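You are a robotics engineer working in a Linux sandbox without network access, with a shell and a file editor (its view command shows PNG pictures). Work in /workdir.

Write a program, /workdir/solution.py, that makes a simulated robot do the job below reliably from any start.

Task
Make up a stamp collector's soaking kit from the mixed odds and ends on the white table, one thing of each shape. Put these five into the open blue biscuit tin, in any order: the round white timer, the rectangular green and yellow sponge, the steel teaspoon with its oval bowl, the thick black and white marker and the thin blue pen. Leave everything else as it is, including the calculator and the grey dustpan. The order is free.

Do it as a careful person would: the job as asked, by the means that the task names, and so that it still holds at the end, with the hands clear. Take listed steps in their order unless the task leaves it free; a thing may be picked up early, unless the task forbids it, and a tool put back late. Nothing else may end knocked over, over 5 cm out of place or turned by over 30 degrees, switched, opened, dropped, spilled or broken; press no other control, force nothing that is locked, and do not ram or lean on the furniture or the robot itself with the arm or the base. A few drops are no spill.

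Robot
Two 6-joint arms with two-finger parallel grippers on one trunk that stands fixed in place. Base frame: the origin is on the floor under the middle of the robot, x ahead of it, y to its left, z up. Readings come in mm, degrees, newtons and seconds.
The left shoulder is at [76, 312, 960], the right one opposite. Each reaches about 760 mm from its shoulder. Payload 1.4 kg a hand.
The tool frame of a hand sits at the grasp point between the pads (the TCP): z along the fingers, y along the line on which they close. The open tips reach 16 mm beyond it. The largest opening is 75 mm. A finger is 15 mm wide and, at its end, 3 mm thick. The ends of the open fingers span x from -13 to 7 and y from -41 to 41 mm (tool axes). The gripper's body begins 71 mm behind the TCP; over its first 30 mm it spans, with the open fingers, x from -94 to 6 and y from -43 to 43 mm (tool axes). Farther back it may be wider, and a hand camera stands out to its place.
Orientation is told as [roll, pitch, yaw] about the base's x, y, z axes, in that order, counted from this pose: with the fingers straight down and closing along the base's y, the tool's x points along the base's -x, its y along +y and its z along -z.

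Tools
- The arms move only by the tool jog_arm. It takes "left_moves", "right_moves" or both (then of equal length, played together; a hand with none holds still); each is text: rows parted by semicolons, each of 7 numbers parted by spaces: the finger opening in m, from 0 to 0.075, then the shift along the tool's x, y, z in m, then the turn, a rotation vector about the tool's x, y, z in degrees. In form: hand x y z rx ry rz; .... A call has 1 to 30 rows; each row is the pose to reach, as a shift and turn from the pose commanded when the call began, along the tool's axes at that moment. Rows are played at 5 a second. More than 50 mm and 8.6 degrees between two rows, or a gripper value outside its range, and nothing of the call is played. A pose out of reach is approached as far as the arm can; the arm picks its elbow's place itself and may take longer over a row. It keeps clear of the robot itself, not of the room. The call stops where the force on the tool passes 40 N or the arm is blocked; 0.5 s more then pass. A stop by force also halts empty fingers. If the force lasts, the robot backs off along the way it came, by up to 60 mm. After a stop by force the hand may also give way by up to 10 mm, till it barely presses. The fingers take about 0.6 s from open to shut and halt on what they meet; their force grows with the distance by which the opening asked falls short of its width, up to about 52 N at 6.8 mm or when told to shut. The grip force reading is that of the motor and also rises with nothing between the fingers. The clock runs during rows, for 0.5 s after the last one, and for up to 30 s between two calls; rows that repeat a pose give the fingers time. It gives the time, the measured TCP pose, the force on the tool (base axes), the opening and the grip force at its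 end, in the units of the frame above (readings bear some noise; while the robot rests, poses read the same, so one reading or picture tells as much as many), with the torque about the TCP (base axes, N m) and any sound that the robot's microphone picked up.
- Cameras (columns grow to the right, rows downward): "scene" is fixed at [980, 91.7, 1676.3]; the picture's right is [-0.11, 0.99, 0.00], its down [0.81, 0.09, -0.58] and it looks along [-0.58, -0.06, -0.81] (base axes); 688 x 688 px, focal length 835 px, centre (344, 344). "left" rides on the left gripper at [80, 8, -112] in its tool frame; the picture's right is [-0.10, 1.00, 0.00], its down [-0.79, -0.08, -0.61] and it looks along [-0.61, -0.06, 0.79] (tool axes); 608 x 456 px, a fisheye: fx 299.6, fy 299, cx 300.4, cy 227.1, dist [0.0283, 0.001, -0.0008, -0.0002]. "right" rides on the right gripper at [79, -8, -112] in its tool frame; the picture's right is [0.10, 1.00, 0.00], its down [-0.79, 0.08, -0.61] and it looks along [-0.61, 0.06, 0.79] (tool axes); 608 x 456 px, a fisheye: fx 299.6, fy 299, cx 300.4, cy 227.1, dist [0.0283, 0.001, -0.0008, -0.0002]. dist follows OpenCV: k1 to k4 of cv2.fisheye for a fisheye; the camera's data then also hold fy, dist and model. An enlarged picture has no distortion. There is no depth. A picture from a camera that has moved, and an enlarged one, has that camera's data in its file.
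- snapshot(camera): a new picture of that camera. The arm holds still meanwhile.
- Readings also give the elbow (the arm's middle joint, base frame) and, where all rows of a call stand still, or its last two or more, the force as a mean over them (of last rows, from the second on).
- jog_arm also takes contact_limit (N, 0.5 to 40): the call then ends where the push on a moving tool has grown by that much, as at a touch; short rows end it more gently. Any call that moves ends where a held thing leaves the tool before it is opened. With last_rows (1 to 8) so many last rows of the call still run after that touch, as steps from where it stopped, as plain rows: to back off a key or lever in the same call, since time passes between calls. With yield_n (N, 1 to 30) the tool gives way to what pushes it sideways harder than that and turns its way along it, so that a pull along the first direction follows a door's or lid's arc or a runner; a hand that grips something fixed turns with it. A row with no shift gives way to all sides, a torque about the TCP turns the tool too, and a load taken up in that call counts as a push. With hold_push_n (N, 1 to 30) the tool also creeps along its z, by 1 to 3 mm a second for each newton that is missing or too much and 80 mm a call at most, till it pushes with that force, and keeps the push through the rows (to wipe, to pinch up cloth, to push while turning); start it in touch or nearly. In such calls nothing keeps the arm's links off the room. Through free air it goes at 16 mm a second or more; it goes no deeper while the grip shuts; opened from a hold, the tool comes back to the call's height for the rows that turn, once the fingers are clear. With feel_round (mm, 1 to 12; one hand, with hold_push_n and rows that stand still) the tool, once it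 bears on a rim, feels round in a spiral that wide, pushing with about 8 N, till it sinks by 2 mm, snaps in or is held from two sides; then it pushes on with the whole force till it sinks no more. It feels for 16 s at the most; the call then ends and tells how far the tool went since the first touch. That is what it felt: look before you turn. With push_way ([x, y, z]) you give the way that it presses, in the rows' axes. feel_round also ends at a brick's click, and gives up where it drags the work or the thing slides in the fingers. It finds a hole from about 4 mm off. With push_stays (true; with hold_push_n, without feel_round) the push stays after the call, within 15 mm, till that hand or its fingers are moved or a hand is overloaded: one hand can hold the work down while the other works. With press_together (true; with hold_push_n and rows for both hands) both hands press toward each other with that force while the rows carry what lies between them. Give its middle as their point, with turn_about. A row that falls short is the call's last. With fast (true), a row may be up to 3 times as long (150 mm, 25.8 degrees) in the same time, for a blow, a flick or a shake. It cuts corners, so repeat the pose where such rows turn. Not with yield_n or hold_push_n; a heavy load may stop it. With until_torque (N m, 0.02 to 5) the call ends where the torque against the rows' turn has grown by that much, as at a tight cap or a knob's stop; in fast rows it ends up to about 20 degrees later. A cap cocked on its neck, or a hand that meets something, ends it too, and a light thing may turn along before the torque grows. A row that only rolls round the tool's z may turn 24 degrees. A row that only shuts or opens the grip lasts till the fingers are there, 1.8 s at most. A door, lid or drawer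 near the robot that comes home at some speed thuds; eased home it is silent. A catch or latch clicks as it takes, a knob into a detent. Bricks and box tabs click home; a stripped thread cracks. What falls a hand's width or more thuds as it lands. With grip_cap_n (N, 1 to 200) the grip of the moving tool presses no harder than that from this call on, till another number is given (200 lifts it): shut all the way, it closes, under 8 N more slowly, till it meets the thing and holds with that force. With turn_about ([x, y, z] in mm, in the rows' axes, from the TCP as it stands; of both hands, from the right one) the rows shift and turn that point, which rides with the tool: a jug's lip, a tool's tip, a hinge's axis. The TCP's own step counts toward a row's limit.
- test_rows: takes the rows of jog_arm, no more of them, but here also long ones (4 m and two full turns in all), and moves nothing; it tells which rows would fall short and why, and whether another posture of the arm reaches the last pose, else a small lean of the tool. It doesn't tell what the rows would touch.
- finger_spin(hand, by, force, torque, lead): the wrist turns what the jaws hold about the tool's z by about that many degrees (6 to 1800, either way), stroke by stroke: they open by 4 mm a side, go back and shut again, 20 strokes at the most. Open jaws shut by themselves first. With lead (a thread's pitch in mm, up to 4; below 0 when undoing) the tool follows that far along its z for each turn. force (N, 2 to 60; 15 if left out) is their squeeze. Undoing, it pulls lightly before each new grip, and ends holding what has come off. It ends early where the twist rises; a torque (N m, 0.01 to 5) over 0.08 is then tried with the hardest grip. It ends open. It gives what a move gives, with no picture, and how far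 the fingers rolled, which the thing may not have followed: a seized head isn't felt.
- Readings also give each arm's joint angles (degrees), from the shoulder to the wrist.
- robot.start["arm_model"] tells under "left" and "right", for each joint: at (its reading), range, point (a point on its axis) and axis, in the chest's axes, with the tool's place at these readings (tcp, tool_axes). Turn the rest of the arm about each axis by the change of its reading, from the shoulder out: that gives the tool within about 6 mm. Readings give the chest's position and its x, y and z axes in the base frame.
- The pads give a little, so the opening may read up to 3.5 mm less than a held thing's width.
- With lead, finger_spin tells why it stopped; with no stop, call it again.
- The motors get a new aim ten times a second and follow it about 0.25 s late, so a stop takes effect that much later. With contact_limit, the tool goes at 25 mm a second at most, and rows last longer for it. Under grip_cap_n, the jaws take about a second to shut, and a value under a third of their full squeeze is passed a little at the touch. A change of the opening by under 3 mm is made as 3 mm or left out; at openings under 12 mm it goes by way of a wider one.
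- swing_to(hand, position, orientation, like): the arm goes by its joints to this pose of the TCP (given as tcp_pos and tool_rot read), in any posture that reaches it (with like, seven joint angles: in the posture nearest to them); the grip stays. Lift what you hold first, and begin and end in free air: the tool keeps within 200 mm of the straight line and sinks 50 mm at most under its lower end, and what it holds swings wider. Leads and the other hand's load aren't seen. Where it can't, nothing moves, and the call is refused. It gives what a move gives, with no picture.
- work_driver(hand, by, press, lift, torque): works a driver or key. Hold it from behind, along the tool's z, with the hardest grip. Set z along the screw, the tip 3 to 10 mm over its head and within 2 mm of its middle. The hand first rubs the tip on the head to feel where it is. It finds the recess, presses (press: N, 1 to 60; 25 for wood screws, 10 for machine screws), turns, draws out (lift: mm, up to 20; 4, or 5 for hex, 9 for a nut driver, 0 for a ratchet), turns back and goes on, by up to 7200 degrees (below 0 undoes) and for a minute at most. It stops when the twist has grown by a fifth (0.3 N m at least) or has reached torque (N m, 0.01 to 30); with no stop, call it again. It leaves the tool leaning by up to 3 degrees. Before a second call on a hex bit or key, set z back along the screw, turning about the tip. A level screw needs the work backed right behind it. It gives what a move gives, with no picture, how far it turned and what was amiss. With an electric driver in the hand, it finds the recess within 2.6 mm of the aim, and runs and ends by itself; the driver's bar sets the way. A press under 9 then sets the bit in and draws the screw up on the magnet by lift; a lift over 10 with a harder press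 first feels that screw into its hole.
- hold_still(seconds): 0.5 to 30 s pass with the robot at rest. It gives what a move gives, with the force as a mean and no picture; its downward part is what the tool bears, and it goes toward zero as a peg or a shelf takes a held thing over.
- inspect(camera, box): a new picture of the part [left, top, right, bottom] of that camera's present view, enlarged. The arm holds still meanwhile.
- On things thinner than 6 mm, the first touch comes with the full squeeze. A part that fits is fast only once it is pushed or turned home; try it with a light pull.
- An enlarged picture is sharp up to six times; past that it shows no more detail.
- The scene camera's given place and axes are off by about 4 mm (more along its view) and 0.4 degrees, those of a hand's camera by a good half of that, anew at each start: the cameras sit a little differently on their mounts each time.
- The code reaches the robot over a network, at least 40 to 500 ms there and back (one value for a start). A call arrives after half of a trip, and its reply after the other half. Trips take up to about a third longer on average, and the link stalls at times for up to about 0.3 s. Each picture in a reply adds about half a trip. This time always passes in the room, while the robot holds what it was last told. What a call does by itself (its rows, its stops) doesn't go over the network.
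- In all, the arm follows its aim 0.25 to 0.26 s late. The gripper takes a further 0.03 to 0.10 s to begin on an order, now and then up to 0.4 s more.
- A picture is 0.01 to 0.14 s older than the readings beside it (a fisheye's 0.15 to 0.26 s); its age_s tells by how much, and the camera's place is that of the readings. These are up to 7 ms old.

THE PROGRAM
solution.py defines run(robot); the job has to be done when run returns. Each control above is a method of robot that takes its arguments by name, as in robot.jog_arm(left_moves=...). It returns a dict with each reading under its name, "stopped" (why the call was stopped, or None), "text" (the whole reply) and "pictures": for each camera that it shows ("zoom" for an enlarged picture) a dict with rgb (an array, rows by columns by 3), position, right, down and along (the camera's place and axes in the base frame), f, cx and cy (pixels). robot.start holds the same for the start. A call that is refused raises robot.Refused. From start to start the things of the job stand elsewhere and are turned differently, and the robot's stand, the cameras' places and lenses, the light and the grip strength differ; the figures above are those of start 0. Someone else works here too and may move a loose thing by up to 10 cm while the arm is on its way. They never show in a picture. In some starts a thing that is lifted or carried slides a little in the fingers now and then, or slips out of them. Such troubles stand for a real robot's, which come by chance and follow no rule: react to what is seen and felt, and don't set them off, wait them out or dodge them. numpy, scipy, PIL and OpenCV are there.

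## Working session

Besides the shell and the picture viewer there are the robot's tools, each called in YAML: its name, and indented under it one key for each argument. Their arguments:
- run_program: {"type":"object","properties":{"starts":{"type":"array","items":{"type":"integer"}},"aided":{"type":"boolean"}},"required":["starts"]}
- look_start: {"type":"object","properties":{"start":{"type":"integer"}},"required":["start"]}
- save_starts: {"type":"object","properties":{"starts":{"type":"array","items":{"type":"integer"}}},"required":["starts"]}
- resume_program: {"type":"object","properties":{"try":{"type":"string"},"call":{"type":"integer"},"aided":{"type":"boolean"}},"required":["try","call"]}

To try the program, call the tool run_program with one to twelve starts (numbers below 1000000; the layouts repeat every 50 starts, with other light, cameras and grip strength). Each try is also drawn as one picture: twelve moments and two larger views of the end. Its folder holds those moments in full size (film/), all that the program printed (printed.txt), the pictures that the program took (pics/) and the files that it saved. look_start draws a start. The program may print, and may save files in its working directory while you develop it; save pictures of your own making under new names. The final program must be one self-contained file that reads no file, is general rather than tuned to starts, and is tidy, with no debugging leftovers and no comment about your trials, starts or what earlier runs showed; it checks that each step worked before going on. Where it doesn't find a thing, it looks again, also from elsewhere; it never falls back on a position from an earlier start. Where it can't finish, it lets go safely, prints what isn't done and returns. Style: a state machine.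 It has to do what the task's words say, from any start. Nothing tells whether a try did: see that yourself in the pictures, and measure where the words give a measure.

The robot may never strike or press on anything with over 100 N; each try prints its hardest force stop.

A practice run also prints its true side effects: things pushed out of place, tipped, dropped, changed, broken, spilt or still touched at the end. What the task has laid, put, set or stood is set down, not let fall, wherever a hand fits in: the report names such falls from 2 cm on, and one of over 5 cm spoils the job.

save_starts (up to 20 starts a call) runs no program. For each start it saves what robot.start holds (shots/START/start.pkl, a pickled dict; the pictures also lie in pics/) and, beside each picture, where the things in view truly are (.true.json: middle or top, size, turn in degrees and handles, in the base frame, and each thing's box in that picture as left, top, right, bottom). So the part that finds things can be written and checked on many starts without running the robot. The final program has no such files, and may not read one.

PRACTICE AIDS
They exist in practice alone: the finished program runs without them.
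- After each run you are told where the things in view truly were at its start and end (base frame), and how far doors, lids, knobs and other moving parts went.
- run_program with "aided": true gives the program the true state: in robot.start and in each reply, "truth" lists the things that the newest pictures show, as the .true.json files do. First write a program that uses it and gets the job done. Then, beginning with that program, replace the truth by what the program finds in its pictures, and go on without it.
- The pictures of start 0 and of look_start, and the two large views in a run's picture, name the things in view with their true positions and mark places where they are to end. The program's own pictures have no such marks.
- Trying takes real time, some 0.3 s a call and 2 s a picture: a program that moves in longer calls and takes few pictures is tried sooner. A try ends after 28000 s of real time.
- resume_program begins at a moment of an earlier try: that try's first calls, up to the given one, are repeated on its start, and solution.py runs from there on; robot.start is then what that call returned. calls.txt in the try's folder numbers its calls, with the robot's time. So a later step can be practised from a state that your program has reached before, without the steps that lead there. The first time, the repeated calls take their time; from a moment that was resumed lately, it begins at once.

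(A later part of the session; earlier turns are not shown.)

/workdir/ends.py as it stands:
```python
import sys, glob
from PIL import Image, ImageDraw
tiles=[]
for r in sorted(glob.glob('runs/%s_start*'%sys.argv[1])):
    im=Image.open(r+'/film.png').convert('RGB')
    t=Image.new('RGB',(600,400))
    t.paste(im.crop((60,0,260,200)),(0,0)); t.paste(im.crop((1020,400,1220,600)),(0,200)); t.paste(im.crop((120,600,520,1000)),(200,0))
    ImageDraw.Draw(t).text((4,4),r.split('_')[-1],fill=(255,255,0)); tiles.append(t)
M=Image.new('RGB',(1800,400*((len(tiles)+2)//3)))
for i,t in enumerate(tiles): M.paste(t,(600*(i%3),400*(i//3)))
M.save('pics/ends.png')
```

View /workdir/pics/m.png

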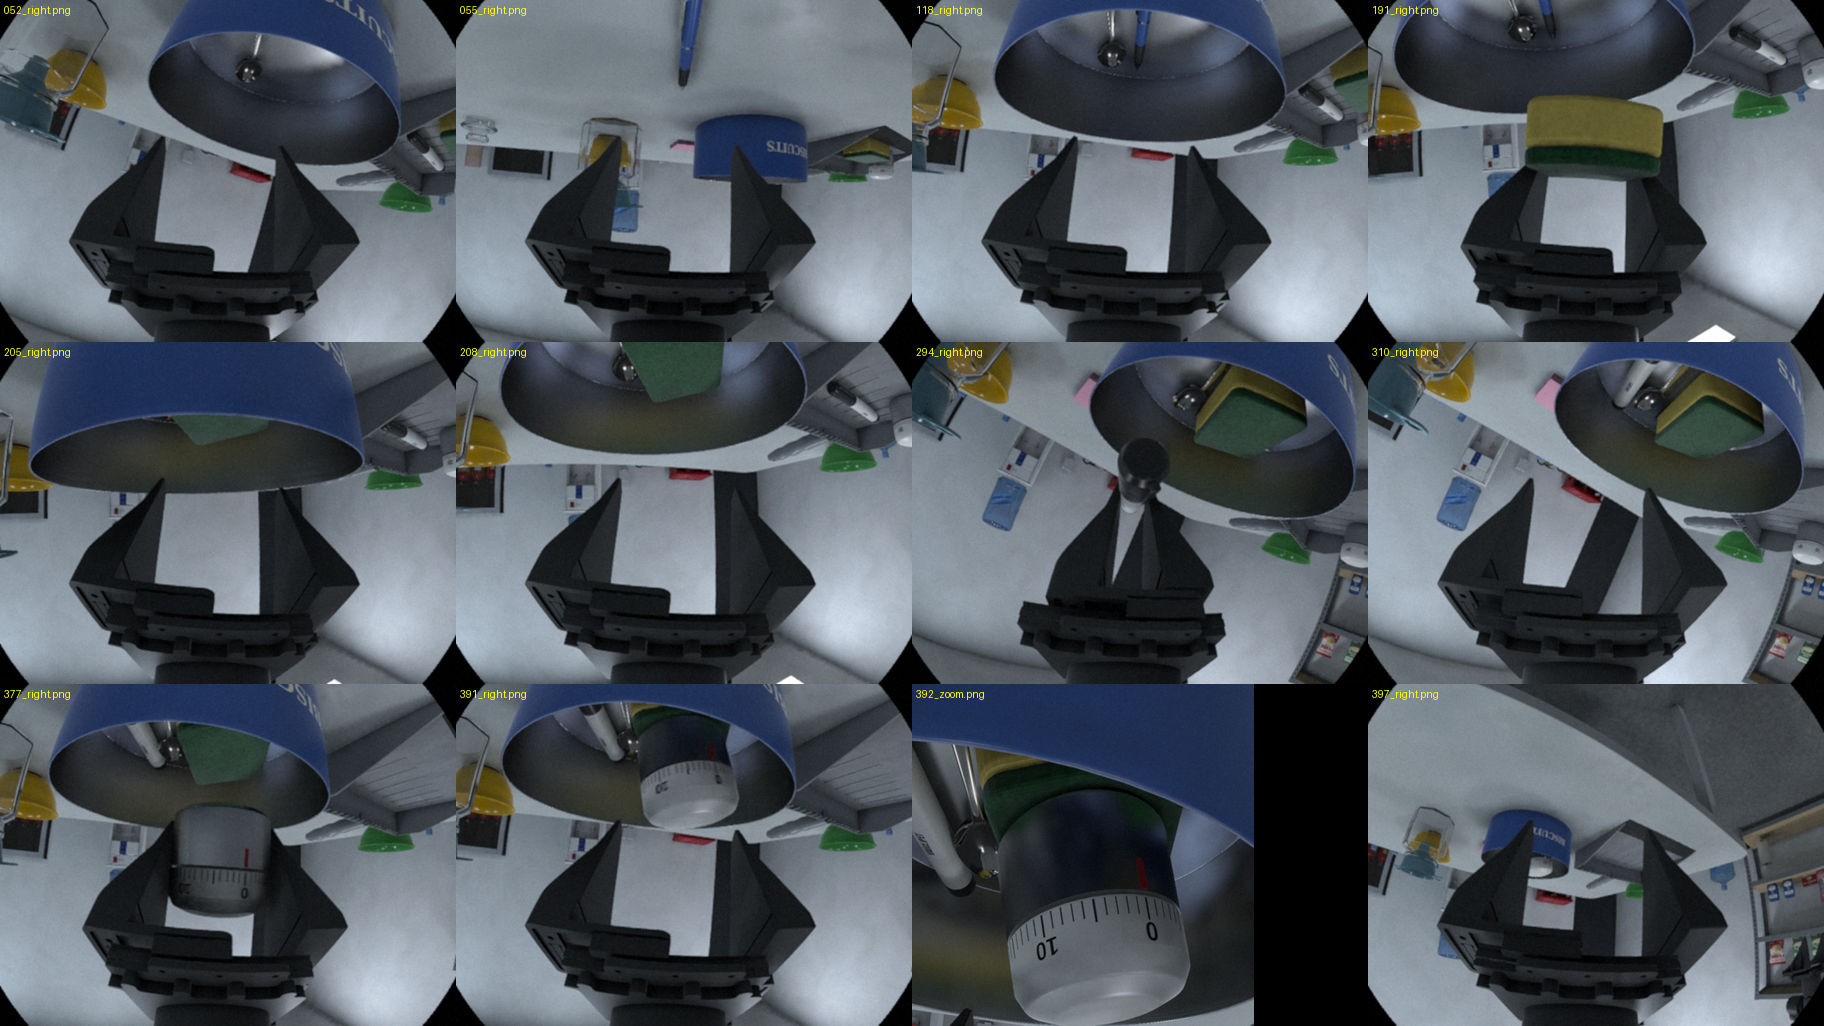

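run_program:
  starts: [775,776,777,779,780,781,782,783,785,786,787,788]

```text
start 775: the program ran to its end; ended at 459 s after 323 calls; force stops 0; side effects: none; picture: runs/058_start775/film.png
truly, at the start (base frame, mm): kitchen timer middle [559.0, 230.0, 771.0], turned -90.0 degrees; biscuit tin top [581.0, -108.0, 754.0], turned -170.0 degrees; sponge middle [542.0, 125.0, 770.0]; marker pen middle [619.0, 170.0, 763.0], turned -90.0 degrees; teaspoon middle [360.0, -161.0, 757.0], turned 147.0 degrees; pen middle [465.0, -328.0, 755.0], turned -84.0 degrees; biscuit tin middle [581.0, -108.0, 792.0], turned -170.0 degrees; dial middle [559.0, 230.0, 802.0], turned to 0.0 degrees (shut 0.0, open 355.0)
truly, at the end (base frame, mm): kitchen timer middle [571.0, -90.0, 803.0], turned -88.0 degrees; biscuit tin top [583.0, -112.0, 754.0], turned -170.0 degrees; sponge middle [569.0, -87.0, 770.0]; marker pen middle [594.0, -137.0, 764.0], turned 15.0 degrees; teaspoon middle [594.0, -157.0, 761.0], turned -158.0 degrees; pen middle [583.0, -126.0, 759.0], turned 14.0 degrees
truly, parts that move: dial turns from 0 (shut) to 355 (open) degrees: 0 at the start, 0 to 0 on the way, 0 at the end
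All five things are in the tin.

start 776: the program ran to its end; ended at 264 s after 205 calls; force stops 0; side effects: none; picture: runs/058_start776/film.png
truly, at the start (base frame, mm): kitchen timer middle [535.0, 180.0, 771.0], turned -90.0 degrees; biscuit tin top [564.0, -164.0, 754.0], turned -89.0 degrees; sponge middle [518.0, 75.0, 770.0]; marker pen middle [595.0, 120.0, 763.0], turned -90.0 degrees; teaspoon middle [354.0, -150.0, 757.0], turned 115.0 degrees; pen middle [384.0, -303.0, 755.0], turned 100.0 degrees; biscuit tin middle [564.0, -164.0, 792.0], turned -89.0 degrees; dial middle [535.0, 180.0, 802.0], turned to 0.0 degrees (shut 0.0, open 355.0)
truly, at the end (base frame, mm): kitchen timer middle [573.0, -121.0, 803.0], turned -112.0 degrees; biscuit tin top [567.0, -169.0, 754.0], turned -89.0 degrees; sponge middle [563.0, -139.0, 770.0]; marker pen middle [577.0, -200.0, 762.0], turned -161.0 degrees; teaspoon middle [576.0, -221.0, 761.0], turned 13.0 degrees; pen middle [572.0, -185.0, 758.0], turned -164.0 degrees; funnel middle [677.0, -370.0, 856.0], turned -90.0 degrees
truly, parts that move: dial turns from 0 (shut) to 355 (open) degrees: 0 at the start, 0 to 0 on the way, 0 at the end
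All five things are in the tin.

start 777: the program ran to its end; ended at 465 s after 331 calls; force stops 0; side effects: none; picture: runs/058_start777/film.png
truly, at the start (base frame, mm): kitchen timer middle [520.0, 230.0, 771.0], turned -90.0 degrees; biscuit tin top [603.0, -79.0, 754.0], turned -171.0 degrees; sponge middle [503.0, 125.0, 770.0]; marker pen middle [580.0, 170.0, 763.0], turned -90.0 degrees; teaspoon middle [433.0, -88.0, 757.0], turned -77.0 degrees; pen middle [384.0, -309.0, 755.0], turned 52.0 degrees; dial middle [520.0, 230.0, 802.0], turned to 0.0 degrees (shut 0.0, open 355.0); biscuit tin middle [603.0, -79.0, 792.0], turned -171.0 degrees
truly, at the end (base frame, mm): kitchen timer middle [579.0, -61.0, 803.0], turned -74.0 degrees; biscuit tin top [602.0, -74.0, 754.0], turned -172.0 degrees; sponge middle [592.0, -52.0, 770.0]; marker pen middle [619.0, -102.0, 764.0], turned 16.0 degrees; teaspoon middle [617.0, -120.0, 761.0], turned -156.0 degrees; pen middle [606.0, -91.0, 758.0], turned 16.0 degrees
truly, parts that move: dial turns from 0 (shut) to 355 (open) degrees: 0 at the start, 0 to 0 on the way, 0 at the end
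All five things are in the tin.

start 779: the program ran to its end; ended at 407 s after 340 calls; force stops 0; side effects: none; picture: runs/058_start779/film.png
truly, at the start (base frame, mm): kitchen timer middle [558.0, 180.0, 771.0], turned -90.0 degrees; biscuit tin top [586.0, -160.0, 754.0], turned -162.0 degrees; sponge middle [541.0, 75.0, 770.0]; marker pen middle [618.0, 120.0, 763.0], turned -90.0 degrees; teaspoon middle [417.0, -271.0, 757.0], turned 94.0 degrees; pen middle [461.0, -412.0, 755.0], turned 13.0 degrees; dial middle [558.0, 180.0, 802.0], turned to 0.0 degrees (shut 0.0, open 355.0); biscuit tin middle [586.0, -160.0, 792.0], turned -162.0 degrees; dustpan middle [636.0, 120.0, 782.0], turned 180.0 degrees
truly, at the end (base frame, mm): kitchen timer middle [576.0, -130.0, 807.0], turned -84.0 degrees; biscuit tin top [585.0, -159.0, 754.0], turned -162.0 degrees; sponge middle [573.0, -127.0, 773.0]; marker pen middle [608.0, -212.0, 762.0], turned 25.0 degrees; teaspoon middle [584.0, -175.0, 761.0], turned 48.0 degrees; pen middle [593.0, -196.0, 760.0], turned 31.0 degrees; funnel middle [677.0, -370.0, 856.0], turned -90.0 degrees
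truly, parts that move: dial turns from 0 (shut) to 355 (open) degrees: 0 at the start, 0 to 0.1 on the way, 0.1 at the end
All five things are in the tin.

start 780: the program ran to its end; ended at 496 s after 318 calls; force stops 0; side effects: none; picture: runs/058_start780/film.png
truly, at the start (base frame, mm): kitchen timer middle [604.0, 230.0, 771.0], turned -90.0 degrees; biscuit tin top [648.0, -115.0, 754.0], turned -97.0 degrees; sponge middle [587.0, 125.0, 770.0]; marker pen middle [664.0, 170.0, 763.0], turned -90.0 degrees; teaspoon middle [449.0, -68.0, 757.0], turned 114.0 degrees; pen middle [512.0, -315.0, 755.0], turned 5.0 degrees; biscuit tin middle [648.0, -115.0, 792.0], turned -97.0 degrees
truly, at the end (base frame, mm): kitchen timer middle [650.0, -89.0, 803.0], turned -86.0 degrees; biscuit tin top [648.0, -114.0, 754.0], turned -97.0 degrees; sponge middle [639.0, -87.0, 770.0]; marker pen middle [662.0, -142.0, 764.0], turned 23.0 degrees; teaspoon middle [671.0, -161.0, 761.0], turned 20.0 degrees; pen middle [651.0, -123.0, 760.0], turned 22.0 degrees
truly, parts that move: dial turns from 0 (shut) to 355 (open) degrees: 0 at the start, 0 to 0 on the way, 0 at the end
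All five things are in the tin.

start 781: the program ran to its end; ended at 420 s after 294 calls; force stops 0; side effects: none; picture: runs/058_start781/film.png
truly, at the start (base frame, mm): kitchen timer middle [544.0, 180.0, 771.0], turned -90.0 degrees; biscuit tin top [603.0, -171.0, 754.0], turned -78.0 degrees; sponge middle [527.0, 75.0, 770.0]; marker pen middle [604.0, 120.0, 763.0], turned -90.0 degrees; teaspoon middle [417.0, -69.0, 757.0], turned -91.0 degrees; pen middle [441.0, -313.0, 755.0], turned 112.0 degrees; biscuit tin middle [603.0, -171.0, 792.0], turned -78.0 degrees; dial middle [544.0, 180.0, 802.0], turned to 0.0 degrees (shut 0.0, open 355.0)
truly, at the end (base frame, mm): kitchen timer middle [599.0, -139.0, 803.0], turned -76.0 degrees; biscuit tin top [604.0, -166.0, 754.0], turned -78.0 degrees; sponge middle [601.0, -136.0, 770.0]; marker pen middle [612.0, -187.0, 764.0], turned 8.0 degrees; teaspoon middle [606.0, -208.0, 761.0], turned -167.0 degrees; pen middle [600.0, -174.0, 760.0], turned -171.0 degrees; funnel middle [677.0, -370.0, 856.0], turned -90.0 degrees
truly, parts that move: dial turns from 0 (shut) to 355 (open) degrees: 0 at the start, 0 to 0 on the way, 0 at the end
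All five things are in the tin.

start 782: the program ran to its end; ended at 403 s after 326 calls; force stops 0; side effects: none; picture: runs/058_start782/film.png
truly, at the start (base frame, mm): kitchen timer middle [529.0, 230.0, 771.0], turned -90.0 degrees; biscuit tin top [569.0, -95.0, 754.0], turned -179.0 degrees; sponge middle [512.0, 125.0, 770.0]; marker pen middle [589.0, 170.0, 763.0], turned -90.0 degrees; teaspoon middle [347.0, -170.0, 757.0], turned -88.0 degrees; pen middle [372.0, -304.0, 755.0], turned -36.0 degrees; biscuit tin middle [569.0, -95.0, 792.0], turned -179.0 degrees; dial middle [529.0, 230.0, 802.0], turned to 0.0 degrees (shut 0.0, open 355.0)
truly, at the end (base frame, mm): kitchen timer middle [560.0, -72.0, 803.0], turned -98.0 degrees; biscuit tin top [569.0, -95.0, 754.0], turned -179.0 degrees; sponge middle [558.0, -73.0, 770.0]; marker pen middle [590.0, -135.0, 774.0], turned 22.0 degrees; teaspoon middle [576.0, -138.0, 761.0], turned -159.0 degrees; pen middle [569.0, -117.0, 759.0], turned 22.0 degrees
truly, parts that move: dial turns from 0 (shut) to 355 (open) degrees: 0 at the start, 0 to 0 on the way, 0 at the end
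All five things are in the tin.

start 783: the program ran to its end; ended at 476 s after 375 calls; force stops 0; side effects: none; picture: runs/058_start783/film.png
truly, at the start (base frame, mm): kitchen timer middle [576.0, 280.0, 771.0], turned -90.0 degrees; biscuit tin top [596.0, -74.0, 754.0], turned -99.0 degrees; sponge middle [559.0, 175.0, 770.0]; marker pen middle [636.0, 220.0, 763.0], turned -90.0 degrees; teaspoon middle [403.0, 31.0, 757.0], turned -106.0 degrees; pen middle [612.0, -282.0, 755.0], turned -75.0 degrees; biscuit tin middle [596.0, -74.0, 792.0], turned -99.0 degrees; dial middle [576.0, 280.0, 802.0], turned to 0.0 degrees (shut 0.0, open 355.0)
truly, at the end (base frame, mm): kitchen timer middle [595.0, -55.0, 803.0], turned -80.0 degrees; sponge middle [587.0, -54.0, 770.0]; marker pen middle [618.0, -107.0, 764.0], turned 18.0 degrees; teaspoon middle [619.0, -131.0, 761.0], turned -159.0 degrees; pen middle [606.0, -92.0, 760.0], turned 16.0 degrees
truly, parts that move: dial turns from 0 (shut) to 355 (open) degrees: 0 at the start, 0 to 0 on the way, 0 at the end
All five things are in the tin.

start 785: the program ran to its end; ended at 437 s after 320 calls; force stops 0; side effects: none; picture: runs/058_start785/film.png
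truly, at the start (base frame, mm): kitchen timer middle [540.0, 240.0, 771.0], turned -90.0 degrees; biscuit tin top [614.0, -74.0, 754.0], turned 104.0 degrees; sponge middle [523.0, 135.0, 770.0]; marker pen middle [600.0, 180.0, 763.0], turned -90.0 degrees; teaspoon middle [408.0, -141.0, 757.0], turned -80.0 degrees; pen middle [548.0, -317.0, 755.0], turned -106.0 degrees; dial middle [540.0, 240.0, 802.0], turned to 0.0 degrees (shut 0.0, open 355.0); biscuit tin middle [614.0, -74.0, 792.0], turned 104.0 degrees
truly, at the end (base frame, mm): kitchen timer middle [607.0, -48.0, 803.0], turned -34.0 degrees; sponge middle [603.0, -49.0, 770.0]; marker pen middle [642.0, -120.0, 762.0], turned 35.0 degrees; teaspoon middle [632.0, -105.0, 761.0], turned -153.0 degrees; pen middle [617.0, -96.0, 759.0], turned -156.0 degrees
truly, parts that move: dial turns from 0 (shut) to 355 (open) degrees: 0 at the start, 0 to 0 on the way, 0 at the end
All five things are in the tin.

start 786: the program ran to its end; ended at 417 s after 344 calls; force stops 0; side effects: none; picture: runs/058_start786/film.png
truly, at the start (base frame, mm): kitchen timer middle [545.0, 280.0, 771.0], turned -90.0 degrees; biscuit tin top [556.0, -54.0, 754.0], turned -1.0 degrees; sponge middle [528.0, 175.0, 770.0]; marker pen middle [605.0, 220.0, 763.0], turned -90.0 degrees; teaspoon middle [367.0, -143.0, 757.0], turned -25.0 degrees; pen middle [395.0, -289.0, 755.0], turned -59.0 degrees; biscuit tin middle [556.0, -54.0, 792.0], turned -1.0 degrees; dial middle [545.0, 280.0, 802.0], turned to 0.0 degrees (shut 0.0, open 355.0)
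truly, at the end (base frame, mm): kitchen timer middle [547.0, -32.0, 803.0], turned -78.0 degrees; biscuit tin top [556.0, -57.0, 754.0], turned -2.0 degrees; sponge middle [537.0, -32.0, 770.0]; marker pen middle [571.0, -108.0, 763.0], turned 13.0 degrees; teaspoon middle [555.0, -90.0, 761.0], turned 13.0 degrees; pen middle [568.0, -62.0, 759.0], turned 26.0 degrees
truly, parts that move: dial turns from 0 (shut) to 355 (open) degrees: 0 at the start, 0 to 0 on the way, 0 at the end
aim, timer: it isn't seen as it was from above
All five things are in the tin.

start 787: the program ran to its end; ended at 555 s after 346 calls; force stops 1, the hardest at 40 N; side effects: none; picture: runs/058_start787/film.png
truly, at the start (base frame, mm): kitchen timer middle [655.0, 230.0, 771.0], turned -90.0 degrees; biscuit tin top [691.0, -87.0, 754.0], turned -77.0 degrees; sponge middle [638.0, 125.0, 770.0]; marker pen middle [715.0, 170.0, 763.0], turned -90.0 degrees; teaspoon middle [478.0, -198.0, 757.0], turned 121.0 degrees; pen middle [617.0, -411.0, 755.0], turned 77.0 degrees
truly, at the end (base frame, mm): kitchen timer middle [662.0, -120.0, 780.0], turned -48.0 degrees; biscuit tin top [690.0, -88.0, 754.0], turned -77.0 degrees; sponge middle [674.0, -40.0, 787.0]; marker pen middle [715.0, -137.0, 763.0], turned -150.0 degrees; teaspoon middle [706.0, -119.0, 761.0], turned -155.0 degrees; pen middle [697.0, -82.0, 758.0], turned 8.0 degrees
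truly, parts that move: dial turns from 0 (shut) to 355 (open) degrees: 0 at the start, 0 to 0.3 on the way, 0.3 at the end
set_down, sponge: the left arm was stopped: stopped in row 2 (left hand): the force on the tool passed its limit at 40 N (the readings are from after the stop); the commanded pose is now the measured one
All five things are in the tin.

start 788: the program ran to its end; ended at 406 s after 330 calls; force stops 0; side effects: none; picture: runs/058_start788/film.png
truly, at the start (base frame, mm): kitchen timer middle [604.0, 230.0, 771.0], turned -90.0 degrees; biscuit tin top [638.0, -113.0, 754.0], turned -98.0 degrees; sponge middle [587.0, 125.0, 770.0]; marker pen middle [664.0, 170.0, 763.0], turned -90.0 degrees; teaspoon middle [431.0, -36.0, 757.0], turned 160.0 degrees; pen middle [582.0, -341.0, 755.0], turned 100.0 degrees
truly, at the end (base frame, mm): kitchen timer middle [633.0, -86.0, 803.0], turned -86.0 degrees; biscuit tin top [638.0, -111.0, 754.0], turned -98.0 degrees; sponge middle [632.0, -84.0, 770.0]; marker pen middle [645.0, -133.0, 763.0], turned 13.0 degrees; teaspoon middle [656.0, -154.0, 761.0], turned -163.0 degrees; pen middle [632.0, -123.0, 759.0], turned -167.0 degrees
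truly, parts that move: dial turns from 0 (shut) to 355 (open) degrees: 0 at the start, 0 to 0 on the way, 0 at the end
All five things are in the tin.
```

```bash
cd /workdir && python3 ends.py 058
```

```text
(no output)
```

View /workdir/pics/ends.png

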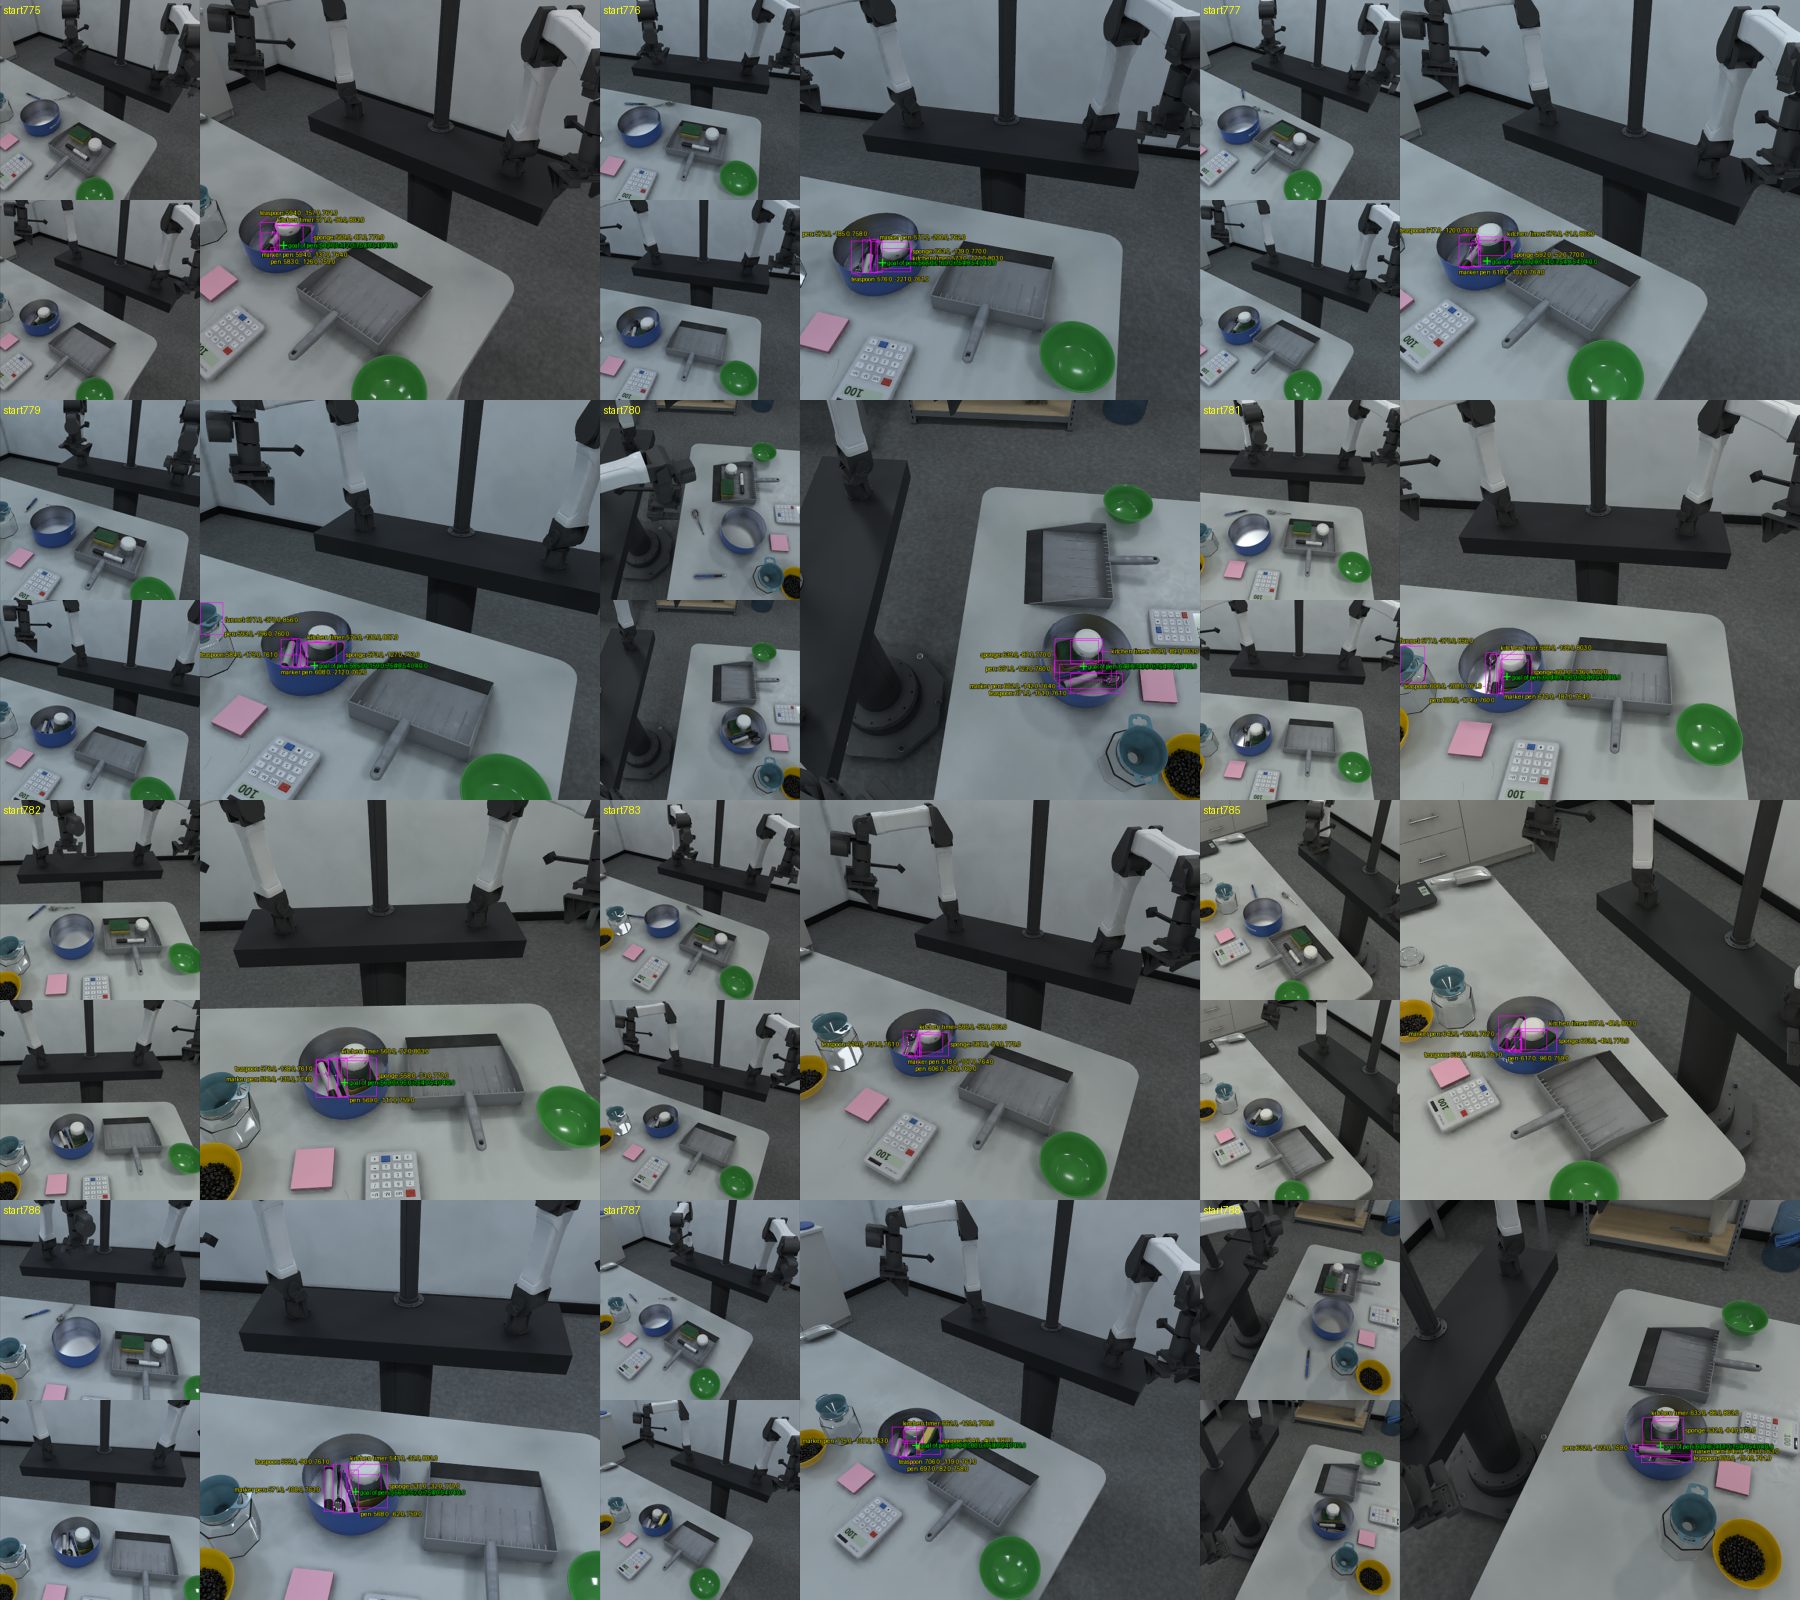

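View /workdir/runs/058_start787/film.png

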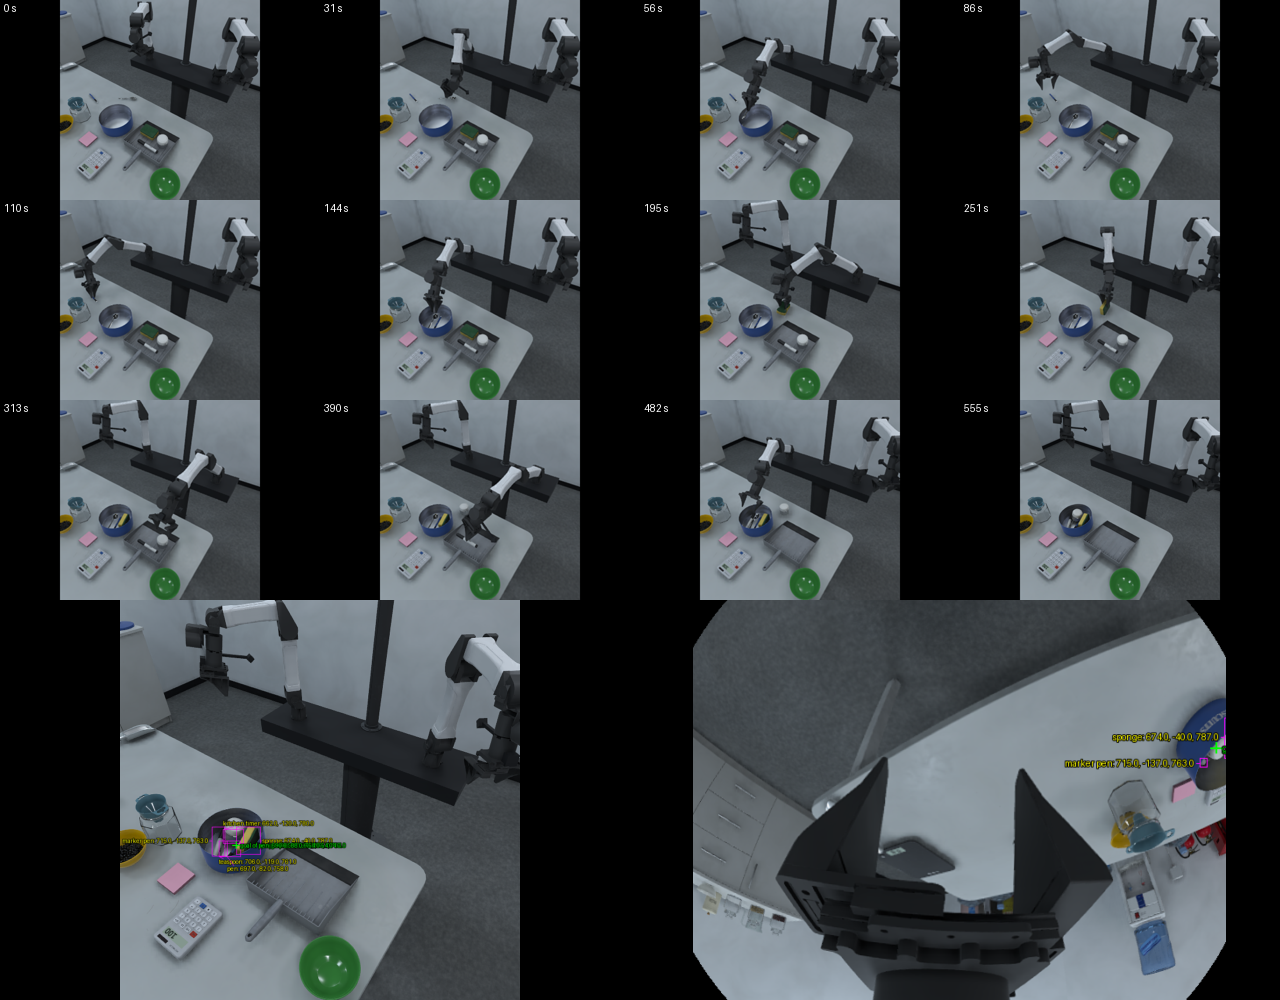

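```bash
cd /workdir && ls runs/058_start787/pics | grep png | tr '\n' ' '; echo; sed -n 115,160p runs/058_start787/calls.txt | cut -c1-260
```

```text
000_left.png 000_right.png 000_scene.png 001_zoom.png 004_right.png 007_right.png 016_right.png 030_right.png 034_right.png 054_right.png 058_right.png 068_right.png 083_right.png 087_right.png 108_right.png 112_left.png 116_left.png 118_left.png 129_left.png 134_left.png 156_left.png 160_right.png 170_right.png 181_right.png 185_right.png 203_right.png 214_right.png 218_right.png 223_left.png 227_left.png 238_left.png 242_left.png 256_left.png 260_left.png 265_left.png 280_left.png 284_left.png 299_left.png 304_right.png 313_right.png 324_right.png 329_right.png 344_right.png 346_right.png 353_right.png 365_right.png 368_right.png 384_right.png 385_zoom.png 387_right.png 389_scene.png 
115 191.4 s jog_arm
116 192.6 s jog_arm
117 193.7 s jog_arm
118 194.8 s jog_arm
119 196.1 s jog_arm
120 197.2 s jog_arm
121 198.4 s jog_arm
122 199.5 s jog_arm
123 200.7 s jog_arm
124 202.0 s jog_arm
125 203.3 s jog_arm
126 204.7 s jog_arm
127 206.9 s jog_arm
128 208.8 s jog_arm
129 210.2 s jog_arm
130 210.6 s snapshot
131 224.9 s jog_arm
132 228.8 s jog_arm
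133 229.3 s snapshot
134 231.3 s jog_arm
135 232.6 s jog_arm
136 234.0 s jog_arm
137 235.2 s jog_arm
138 236.3 s jog_arm
139 237.5 s jog_arm
140 238.6 s jog_arm
141 239.7 s jog_arm
142 240.2 s snapshot
143 242.0 s jog_arm
144 243.2 s jog_arm
145 244.4 s jog_arm
146 245.6 s jog_arm
147 246.7 s jog_arm
148 247.8 s jog_arm
149 251.2 s jog_arm
150 253.1 s jog_arm
151 254.3 s jog_arm
152 254.7 s snapshot
153 258.1 s jog_arm
154 259.5 s jog_arm
155 260.8 s jog_arm
156 261.3 s snapshot
157 263.3 s jog_arm
158 264.7 s jog_arm
159 266.2 s jog_arm
160 267.6 s jog_arm
```

```bash
cd /workdir && ls src; wc -l src/*; cat src/h_job.py
```

```text
a_geom.py
b_shapes.py
c_vision.py
d_body.py
e_world.py
f_plan.py
g_arm.py
h_job.py
   92 src/a_geom.py
   84 src/b_shapes.py
  267 src/c_vision.py
  108 src/d_body.py
  312 src/e_world.py
  254 src/f_plan.py
  205 src/g_arm.py
  362 src/h_job.py
 1684 total


# ---------------------------------------------------------------- the job

FAILURES_PER_THING, FAILURES_IN_ALL, INSPECTIONS = 8, 30, 3
DETOUR = 7.0  # the cost of taking a thing out of its turn
# Where a hand looks from in a search: its side, then the wrist's bearing and distance from the shoulder.
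LOOKOUTS = (("right", 28, 290), ("right", 20, 450), ("right", -15, 360), ("left", -20, 420), ("left", -42, 300),
            ("right", 48, 380), ("left", 0, 330))
HIGH_LOOKOUT = ("right", -5, 430, 230, 20)  # with the wrist's height and the hand's tilt


class State(Enum):
    SURVEY = auto()
    CHOOSE = auto()
    SEARCH = auto()
    APPROACH = auto()
    AIM = auto()
    REACH_IN = auto()
    GRIP = auto()
    LIFT = auto()
    CARRY = auto()
    SET_DOWN = auto()
    SHED = auto()
    VERIFY = auto()
    RECOVER = auto()
    INSPECT = auto()
    GIVE_UP = auto()
    REPORT = auto()
    DONE = auto()


class Goal(Enum):
    """Where a held thing is to be laid."""
    TIN = auto()
    RELAY = auto()
    BACK = auto()


class Job:
    """The state machine. Each state is the method of its name, which gives the next state."""

    def __init__(self, robot):
        self.robot, self.world = robot, World()
        self.scene = SceneCamera(robot, self.world)
        self.arms = {side: Arm(robot, side, self.world) for side in SHOULDERS}
        self.arm, self.thing = self.arms["right"], KIT[0]
        self.chosen_grip = self.place = self.hover_height = None
        self.goals = []  # the goals left to try for the thing in hand, the next one first
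        self.hard_to_see = set()  # the things that the hand's camera has missed or misread from close by
        self.failures, self.relays, self.inspections = Counter(), Counter(), 0

    def run(self):
        state = State.SURVEY
        while state is not State.DONE:
            try:
                state = getattr(self, state.name.lower())()
            except Exception as trouble:  # a failed step, a refused call or a fault: the hand draws back in any case
                print(f"{state.name.lower()}, {self.thing.name}: {trouble}")
                self.failures[self.thing] += 1
                if state is State.GIVE_UP:
                    state = State.REPORT
                else:
                    state = State.RECOVER if self.failures.total() < FAILURES_IN_ALL else State.GIVE_UP

    # -- helpers

    @property
    def form(self):
        return self.world.form[self.thing]

    def unknown(self):
        return [thing for thing in SHAPES if thing not in self.world.at]

    def lost(self):
        """The things that might have fallen into the tin."""
        return self.world.touched.intersection(self.unknown())

    def in_the_way(self, thing):
        """A sponge that stands on edge in the middle of the tin leaves no room for the timer."""
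        world = self.world
        upright = world.packed(thing) and world.form[thing] is SPONGE_ON_EDGE
        return upright and not world.packed(TIMER) and separation(world.at[thing], world.at[TIN])[0] < 40

    def take_arm(self, side):
        for other in self.arms.values():
            if other.side != side:
                other.park()
        self.arm = self.arms[side]

    def park_arms(self):
        for arm in self.arms.values():
            arm.park()

    def go_to_lookout(self, side, azimuth, distance, height=130, tilt=28):
        self.take_arm(side)
        self.arm.travel(tool_in(side, np.array([azimuth, distance, height, tilt, 0.0, 0.0])))

    def check_load(self):
        if not self.arm.holds(self.form):
            raise Trouble(f"not held: the fingers stand at {self.arm.gap:.0f} mm")

    def come_down(self, tool, overrun, tolerance):
        left_over = self.arm.lower(tool, overrun)
        if left_over > tolerance:
            raise Trouble(f"the hand met something {left_over:.0f} mm early")

    def vantage(self):
        clearance = 26.0 + 20 * min(self.failures[self.thing], 2)
        return self.arm.vantage_over(self.chosen_grip.entry, self.world.at[self.thing][:3, 3], clearance)

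    def place_for_load(self):
        goal, arm = self.goals[0], self.arm
        if goal is Goal.BACK:
            return Place(0.0, self.chosen_grip.tool, self.chosen_grip.tool @ arm.held, 0.0)
        return plan_place(self.world, arm.side, self.thing, arm.held, goal is Goal.TIN)

    # -- states

    def survey(self):
        """Finds the things in the pictures of the start."""
        pictures = self.robot.start["pictures"]
        self.scene.look([thing for thing in SHAPES if thing is not SPOON], picture=pictures["scene"])
        for side in ("right", "left"):
            self.arms[side].look(self.unknown(), picture=pictures[side])
        if FUNNEL not in self.world.at:  # it is tall enough to be in the hand's way
            self.go_to_lookout(*HIGH_LOOKOUT)
            self.arm.look(self.unknown())
        return State.CHOOSE

    def choose(self):
        """Picks the next thing, the hand and the grip. A thing that is hard to grip waits for those around it."""
        self.chosen_grip = None
        pending = [thing for thing in KIT if (not self.world.packed(thing) or self.in_the_way(thing))
                   and self.failures[thing] < FAILURES_PER_THING]
        if not pending:
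            return State.INSPECT
        pending.sort(key=lambda thing: (thing is TIMER, self.failures[thing] // 4))
        self.thing = pending[0]
        if self.thing not in self.world.at or TIN not in self.world.at:
            return State.SEARCH
        best, best_cost = None, np.inf
        for thing in pending:
            detour = DETOUR * (thing is not pending[0])
            if thing in self.world.at and detour < best_cost:
                tin_allowed = thing is not TIMER or len(pending) == 1  # it would be in the hand's way there
                move = plan_move(self.world, thing, tin_allowed, self.relays[thing] <= self.failures[thing])
                if move and move.grip.cost + detour < best_cost:
                    self.thing, best, best_cost = thing, move, move.grip.cost + detour
        if best is None:
            del self.world.at[self.thing]
            raise Trouble("no way to grip it and to lay it down")
        self.chosen_grip = best.grip
        self.goals = [Goal.TIN, Goal.TIN] * best.to_tin + [Goal.RELAY, Goal.RELAY, Goal.BACK]
        self.take_arm(best.grip.side)
        return State.APPROACH

    def search(self):
        """Looks for the thing and the tin with the fixed camera, then with the hands from one place after another."""
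        def found_by(camera):
            camera.look(self.unknown(), self.lost())
            return self.thing in self.world.at and TIN in self.world.at

        self.park_arms()
        if found_by(self.scene):
            return State.CHOOSE
        for lookout in LOOKOUTS:
            self.go_to_lookout(*lookout)
            if found_by(self.arm):
                return State.CHOOSE
        self.failures[self.thing] += 2
        raise Trouble("not found")

    def approach(self):
        """Hovers over the thing until the hand's own picture puts it right under the grip."""
        arm, thing = self.arm, self.thing
        self.world.loosen(PAN, JOSTLED)  # its walls are in the fingers' way, and are best measured from close by
        for _ in range(4):
            arm.travel(self.vantage())
            if thing not in arm.look([thing]):
                del self.world.at[thing]
                raise Trouble("not where it was")
            before = self.chosen_grip
            alike = [grip for grip in grips(self.world, arm.side, thing) if np.allclose(grip.held, before.held)]
            if not alike:
                return State.CHOOSE
            self.chosen_grip = min(alike, key=lambda grip: grip.cost + separation(grip.tool, before.tool)[1] / 8)
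            if self.chosen_grip.cost > before.cost + 4:
                return State.CHOOSE
            if arm.is_over(self.vantage(), 22, 8):
                return State.AIM
        raise Trouble("the hand doesn't settle over it")

    def aim(self):
        """Comes down until the fingertips are just above the thing, and centres them on it by another picture."""
        arm, thing, form = self.arm, self.thing, self.form
        self.hover_height = arm.tool[2, 3]
        self.world.touched.add(thing)
        arm.opening = self.chosen_grip.opening
        headroom = (form.size[2] + 9 - HANDLING[form].tips) * UP
        self.come_down(shifted(self.chosen_grip.entry, headroom), 0.0, 9.0)
        sought = {thing} - self.hard_to_see
        for _ in range(3):
            before = self.world.at[thing]
            seen = sought <= arm.look(sought)
            aside, turned = separation(before, self.world.at[thing])
            if not seen or self.form is not form or aside > 20 or (form.period and turned > 10):
                self.hard_to_see.add(thing)  # it has moved, or this view deceives: the one from above decides
                self.world.form[thing] = form
                self.world.put(thing, before, JUST_LAID)
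                raise Trouble("it isn't seen as it was from above")
            tool = shifted(self.chosen_grip.tool, (self.world.at[thing] - before)[:3, 3] * [1, 1, 0])
            self.chosen_grip = self.chosen_grip._replace(tool=tool)
            entry = self.chosen_grip.entry
            if abs((arm.tool - entry)[:2, 3] @ entry[:2, 1]) < (arm.opening - HANDLING[form].width) / 6:
                break
            arm.glide(shifted(entry, headroom), 5.0)
        return State.REACH_IN if self.chosen_grip.standoff else State.GRIP

    def reach_in(self):
        """Takes a thing out of a corner: the fingers go in lengthwise, deeper as they narrow, and out the same way."""
        arm, grip, handling = self.arm, self.chosen_grip, HANDLING[self.form]
        back = -grip.tool[:3, 2]
        self.come_down(shifted(grip.entry, 6 * UP), 0.0, 9.0)
        arm.lower(shifted(grip.tool, 6 * UP), 0.0, back)
        arm.set_fingers(handling.width + 4)
        arm.lower(arm.tool, 10.0, back)
        self.world.take_away(self.thing)
        self.world.loosen(PAN, JOSTLED)
        arm.set_fingers(0.0, grip_cap_n=handling.force)
        outside = shifted(arm.tool, grip.standoff * back)
        for _ in range(2):
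            arm.glide(outside, 7.0)
        return State.LIFT

    def grip(self):
        """Comes down around the thing and shuts the fingers."""
        arm, grip, handling = self.arm, self.chosen_grip, HANDLING[self.form]
        lower_finger = (grip.opening - handling.width) / 2 * abs(grip.tool[2, 1])
        self.come_down(grip.tool, 0.0 if handling.tips else 4.0, 9.0 + lower_finger)
        if lower_finger > handling.tips + 2:  # it has met the ground early, and rises as the fingers close
            arm.set_fingers(handling.width + 9)
            arm.glide(shifted(grip.tool, -3 * UP))
        self.world.take_away(self.thing)
        arm.set_fingers(0.0, grip_cap_n=handling.force)
        return State.LIFT

    def lift(self):
        """Lifts the thing and looks how it lies in the hand."""
        arm = self.arm
        self.check_load()
        self.hard_to_see.discard(self.thing)
        arm.load, arm.held = self.form, self.chosen_grip.held
        arm.rise(self.hover_height)
        self.check_load()
        arm.look()
        return State.CARRY

    def carry(self):
        """Hovers over the place until the hand's own picture puts it right under the thing."""
        arm, checked = self.arm, False
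        for _ in range(5):
            self.place = self.place_for_load()
            if not np.isfinite(self.place.cost):
                raise Trouble("no place for it")
            if checked and arm.is_over(self.place.tool, 25, 15):
                return State.SET_DOWN
            arm.travel(arm.hover_over(self.place.tool, 24.0))
            self.check_load()
            needed = {TIN} if self.goals[0] is Goal.TIN else set()
            checked = needed <= arm.look(needed)
            if not checked:
                self.scene.look(needed)
        raise Trouble("the hand doesn't settle over its place")

    def set_down(self):
        """Lowers the thing until it rests, and lets go."""
        arm, place = self.arm, self.place
        self.hover_height = arm.tool[2, 3]
        last_try = self.goals.count(self.goals[0]) == 1
        tolerance = np.clip(HIGHEST_FALL - place.fall, 4, np.inf if last_try else 10)
        self.come_down(place.tool, 7.0 if place.fall < 3 else 0.0, tolerance)
        self.check_load()
        at = arm.tool @ arm.held
        arm.let_go(self.form)
        if self.goals[0] is Goal.RELAY:  # a finger that brushed it on the way up could set it rolling
            arm.set_fingers(FULL_OPENING)
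        self.world.put(self.thing, flat_pose(*at[:2, 3], place.at[2, 3], yaw_of(at)), JUST_LAID)
        return State.SHED if self.thing is SPONGE else State.VERIFY

    def shed(self):
        """Lifts the fingertips just clear of a soft thing. If it has caught on one of them, it is lowered again."""
        arm, low = self.arm, self.arm.tool
        rise = self.place.at[2, 3] + self.form.size[2] + 24 - arm.tips[:, 2].min()
        if self.goals[0] is Goal.TIN:  # the camera has to see over the rim
            rise = max(rise, TABLE + TIN.size[2] + 18 - (low @ arm.mount)[2, 3])
        for _ in range(5):
            arm.ease_up(low[2, 3] + rise)
            if not self.world.hangs(arm.shot(), self.thing, arm.tips):
                return State.VERIFY
            arm.lower(low, 0.0)
        raise Trouble("it hangs on a finger")

    def verify(self):
        """Draws back and looks whether the thing lies where it was laid. If not in the tin, it is sought outside."""
        self.arm.withdraw(self.hover_height)
        if self.goals[0] is not Goal.TIN:
            self.relays[self.thing] += 1
            self.arm.look([self.thing])
        elif self.thing not in self.arm.look(in_tin=self.world.contents()):
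            self.scene.look([self.thing])
        if self.in_the_way(self.thing):
            raise Trouble("it stands on edge")
        return State.CHOOSE

    def recover(self):
        """Goes on to the next goal with a thing that is still held; else draws back and looks for it."""
        arm, thing = self.arm, self.thing
        arm.set_fingers(arm.opening)
        if arm.load and arm.holds(arm.load):
            self.goals.pop(0)
            return State.CARRY if self.goals else State.GIVE_UP
        arm.let_go(self.form)
        arm.withdraw(TABLE + 140)
        for other in (PAN, TIN, *self.world.contents()):
            self.world.loosen(other, JOSTLED)
        if self.chosen_grip:
            self.world.failed_grips.append(self.chosen_grip.tool)
            if not self.world.packed(thing):
                arm.look([thing], self.world.touched & {thing})
        return State.CHOOSE

    def inspect(self):
        """Takes the hands away and makes sure that nothing of the kit lies outside the tin."""
        packed = self.world.contents()
        self.go_to_lookout(*LOOKOUTS[0])
        self.arm.look(KIT)
        self.park_arms()
        self.scene.look((TIN, *KIT), self.lost())
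        self.inspections += 1
        strayed = not set(packed) <= set(self.world.contents())
        return State.CHOOSE if strayed and self.inspections < INSPECTIONS else State.REPORT

    def give_up(self):
        """Lowers what is still held onto whatever is below it, and takes the hands away."""
        arm = self.arm
        if arm.load:
            lowest = apply(arm.tool, arm.points())[:, 2].min()
            arm.lower(shifted(arm.tool, (TABLE - lowest) * UP), 22.0)
        arm.let_go(self.form)
        arm.withdraw(TABLE + 140)
        self.park_arms()
        return State.REPORT

    def report(self):
        missing = [thing.name for thing in KIT if not self.world.packed(thing)]
        print("Not in the tin: " + ", ".join(missing) if missing else "All five things are in the tin.")
        return State.DONE


def run(robot):
    Job(robot).run()
```

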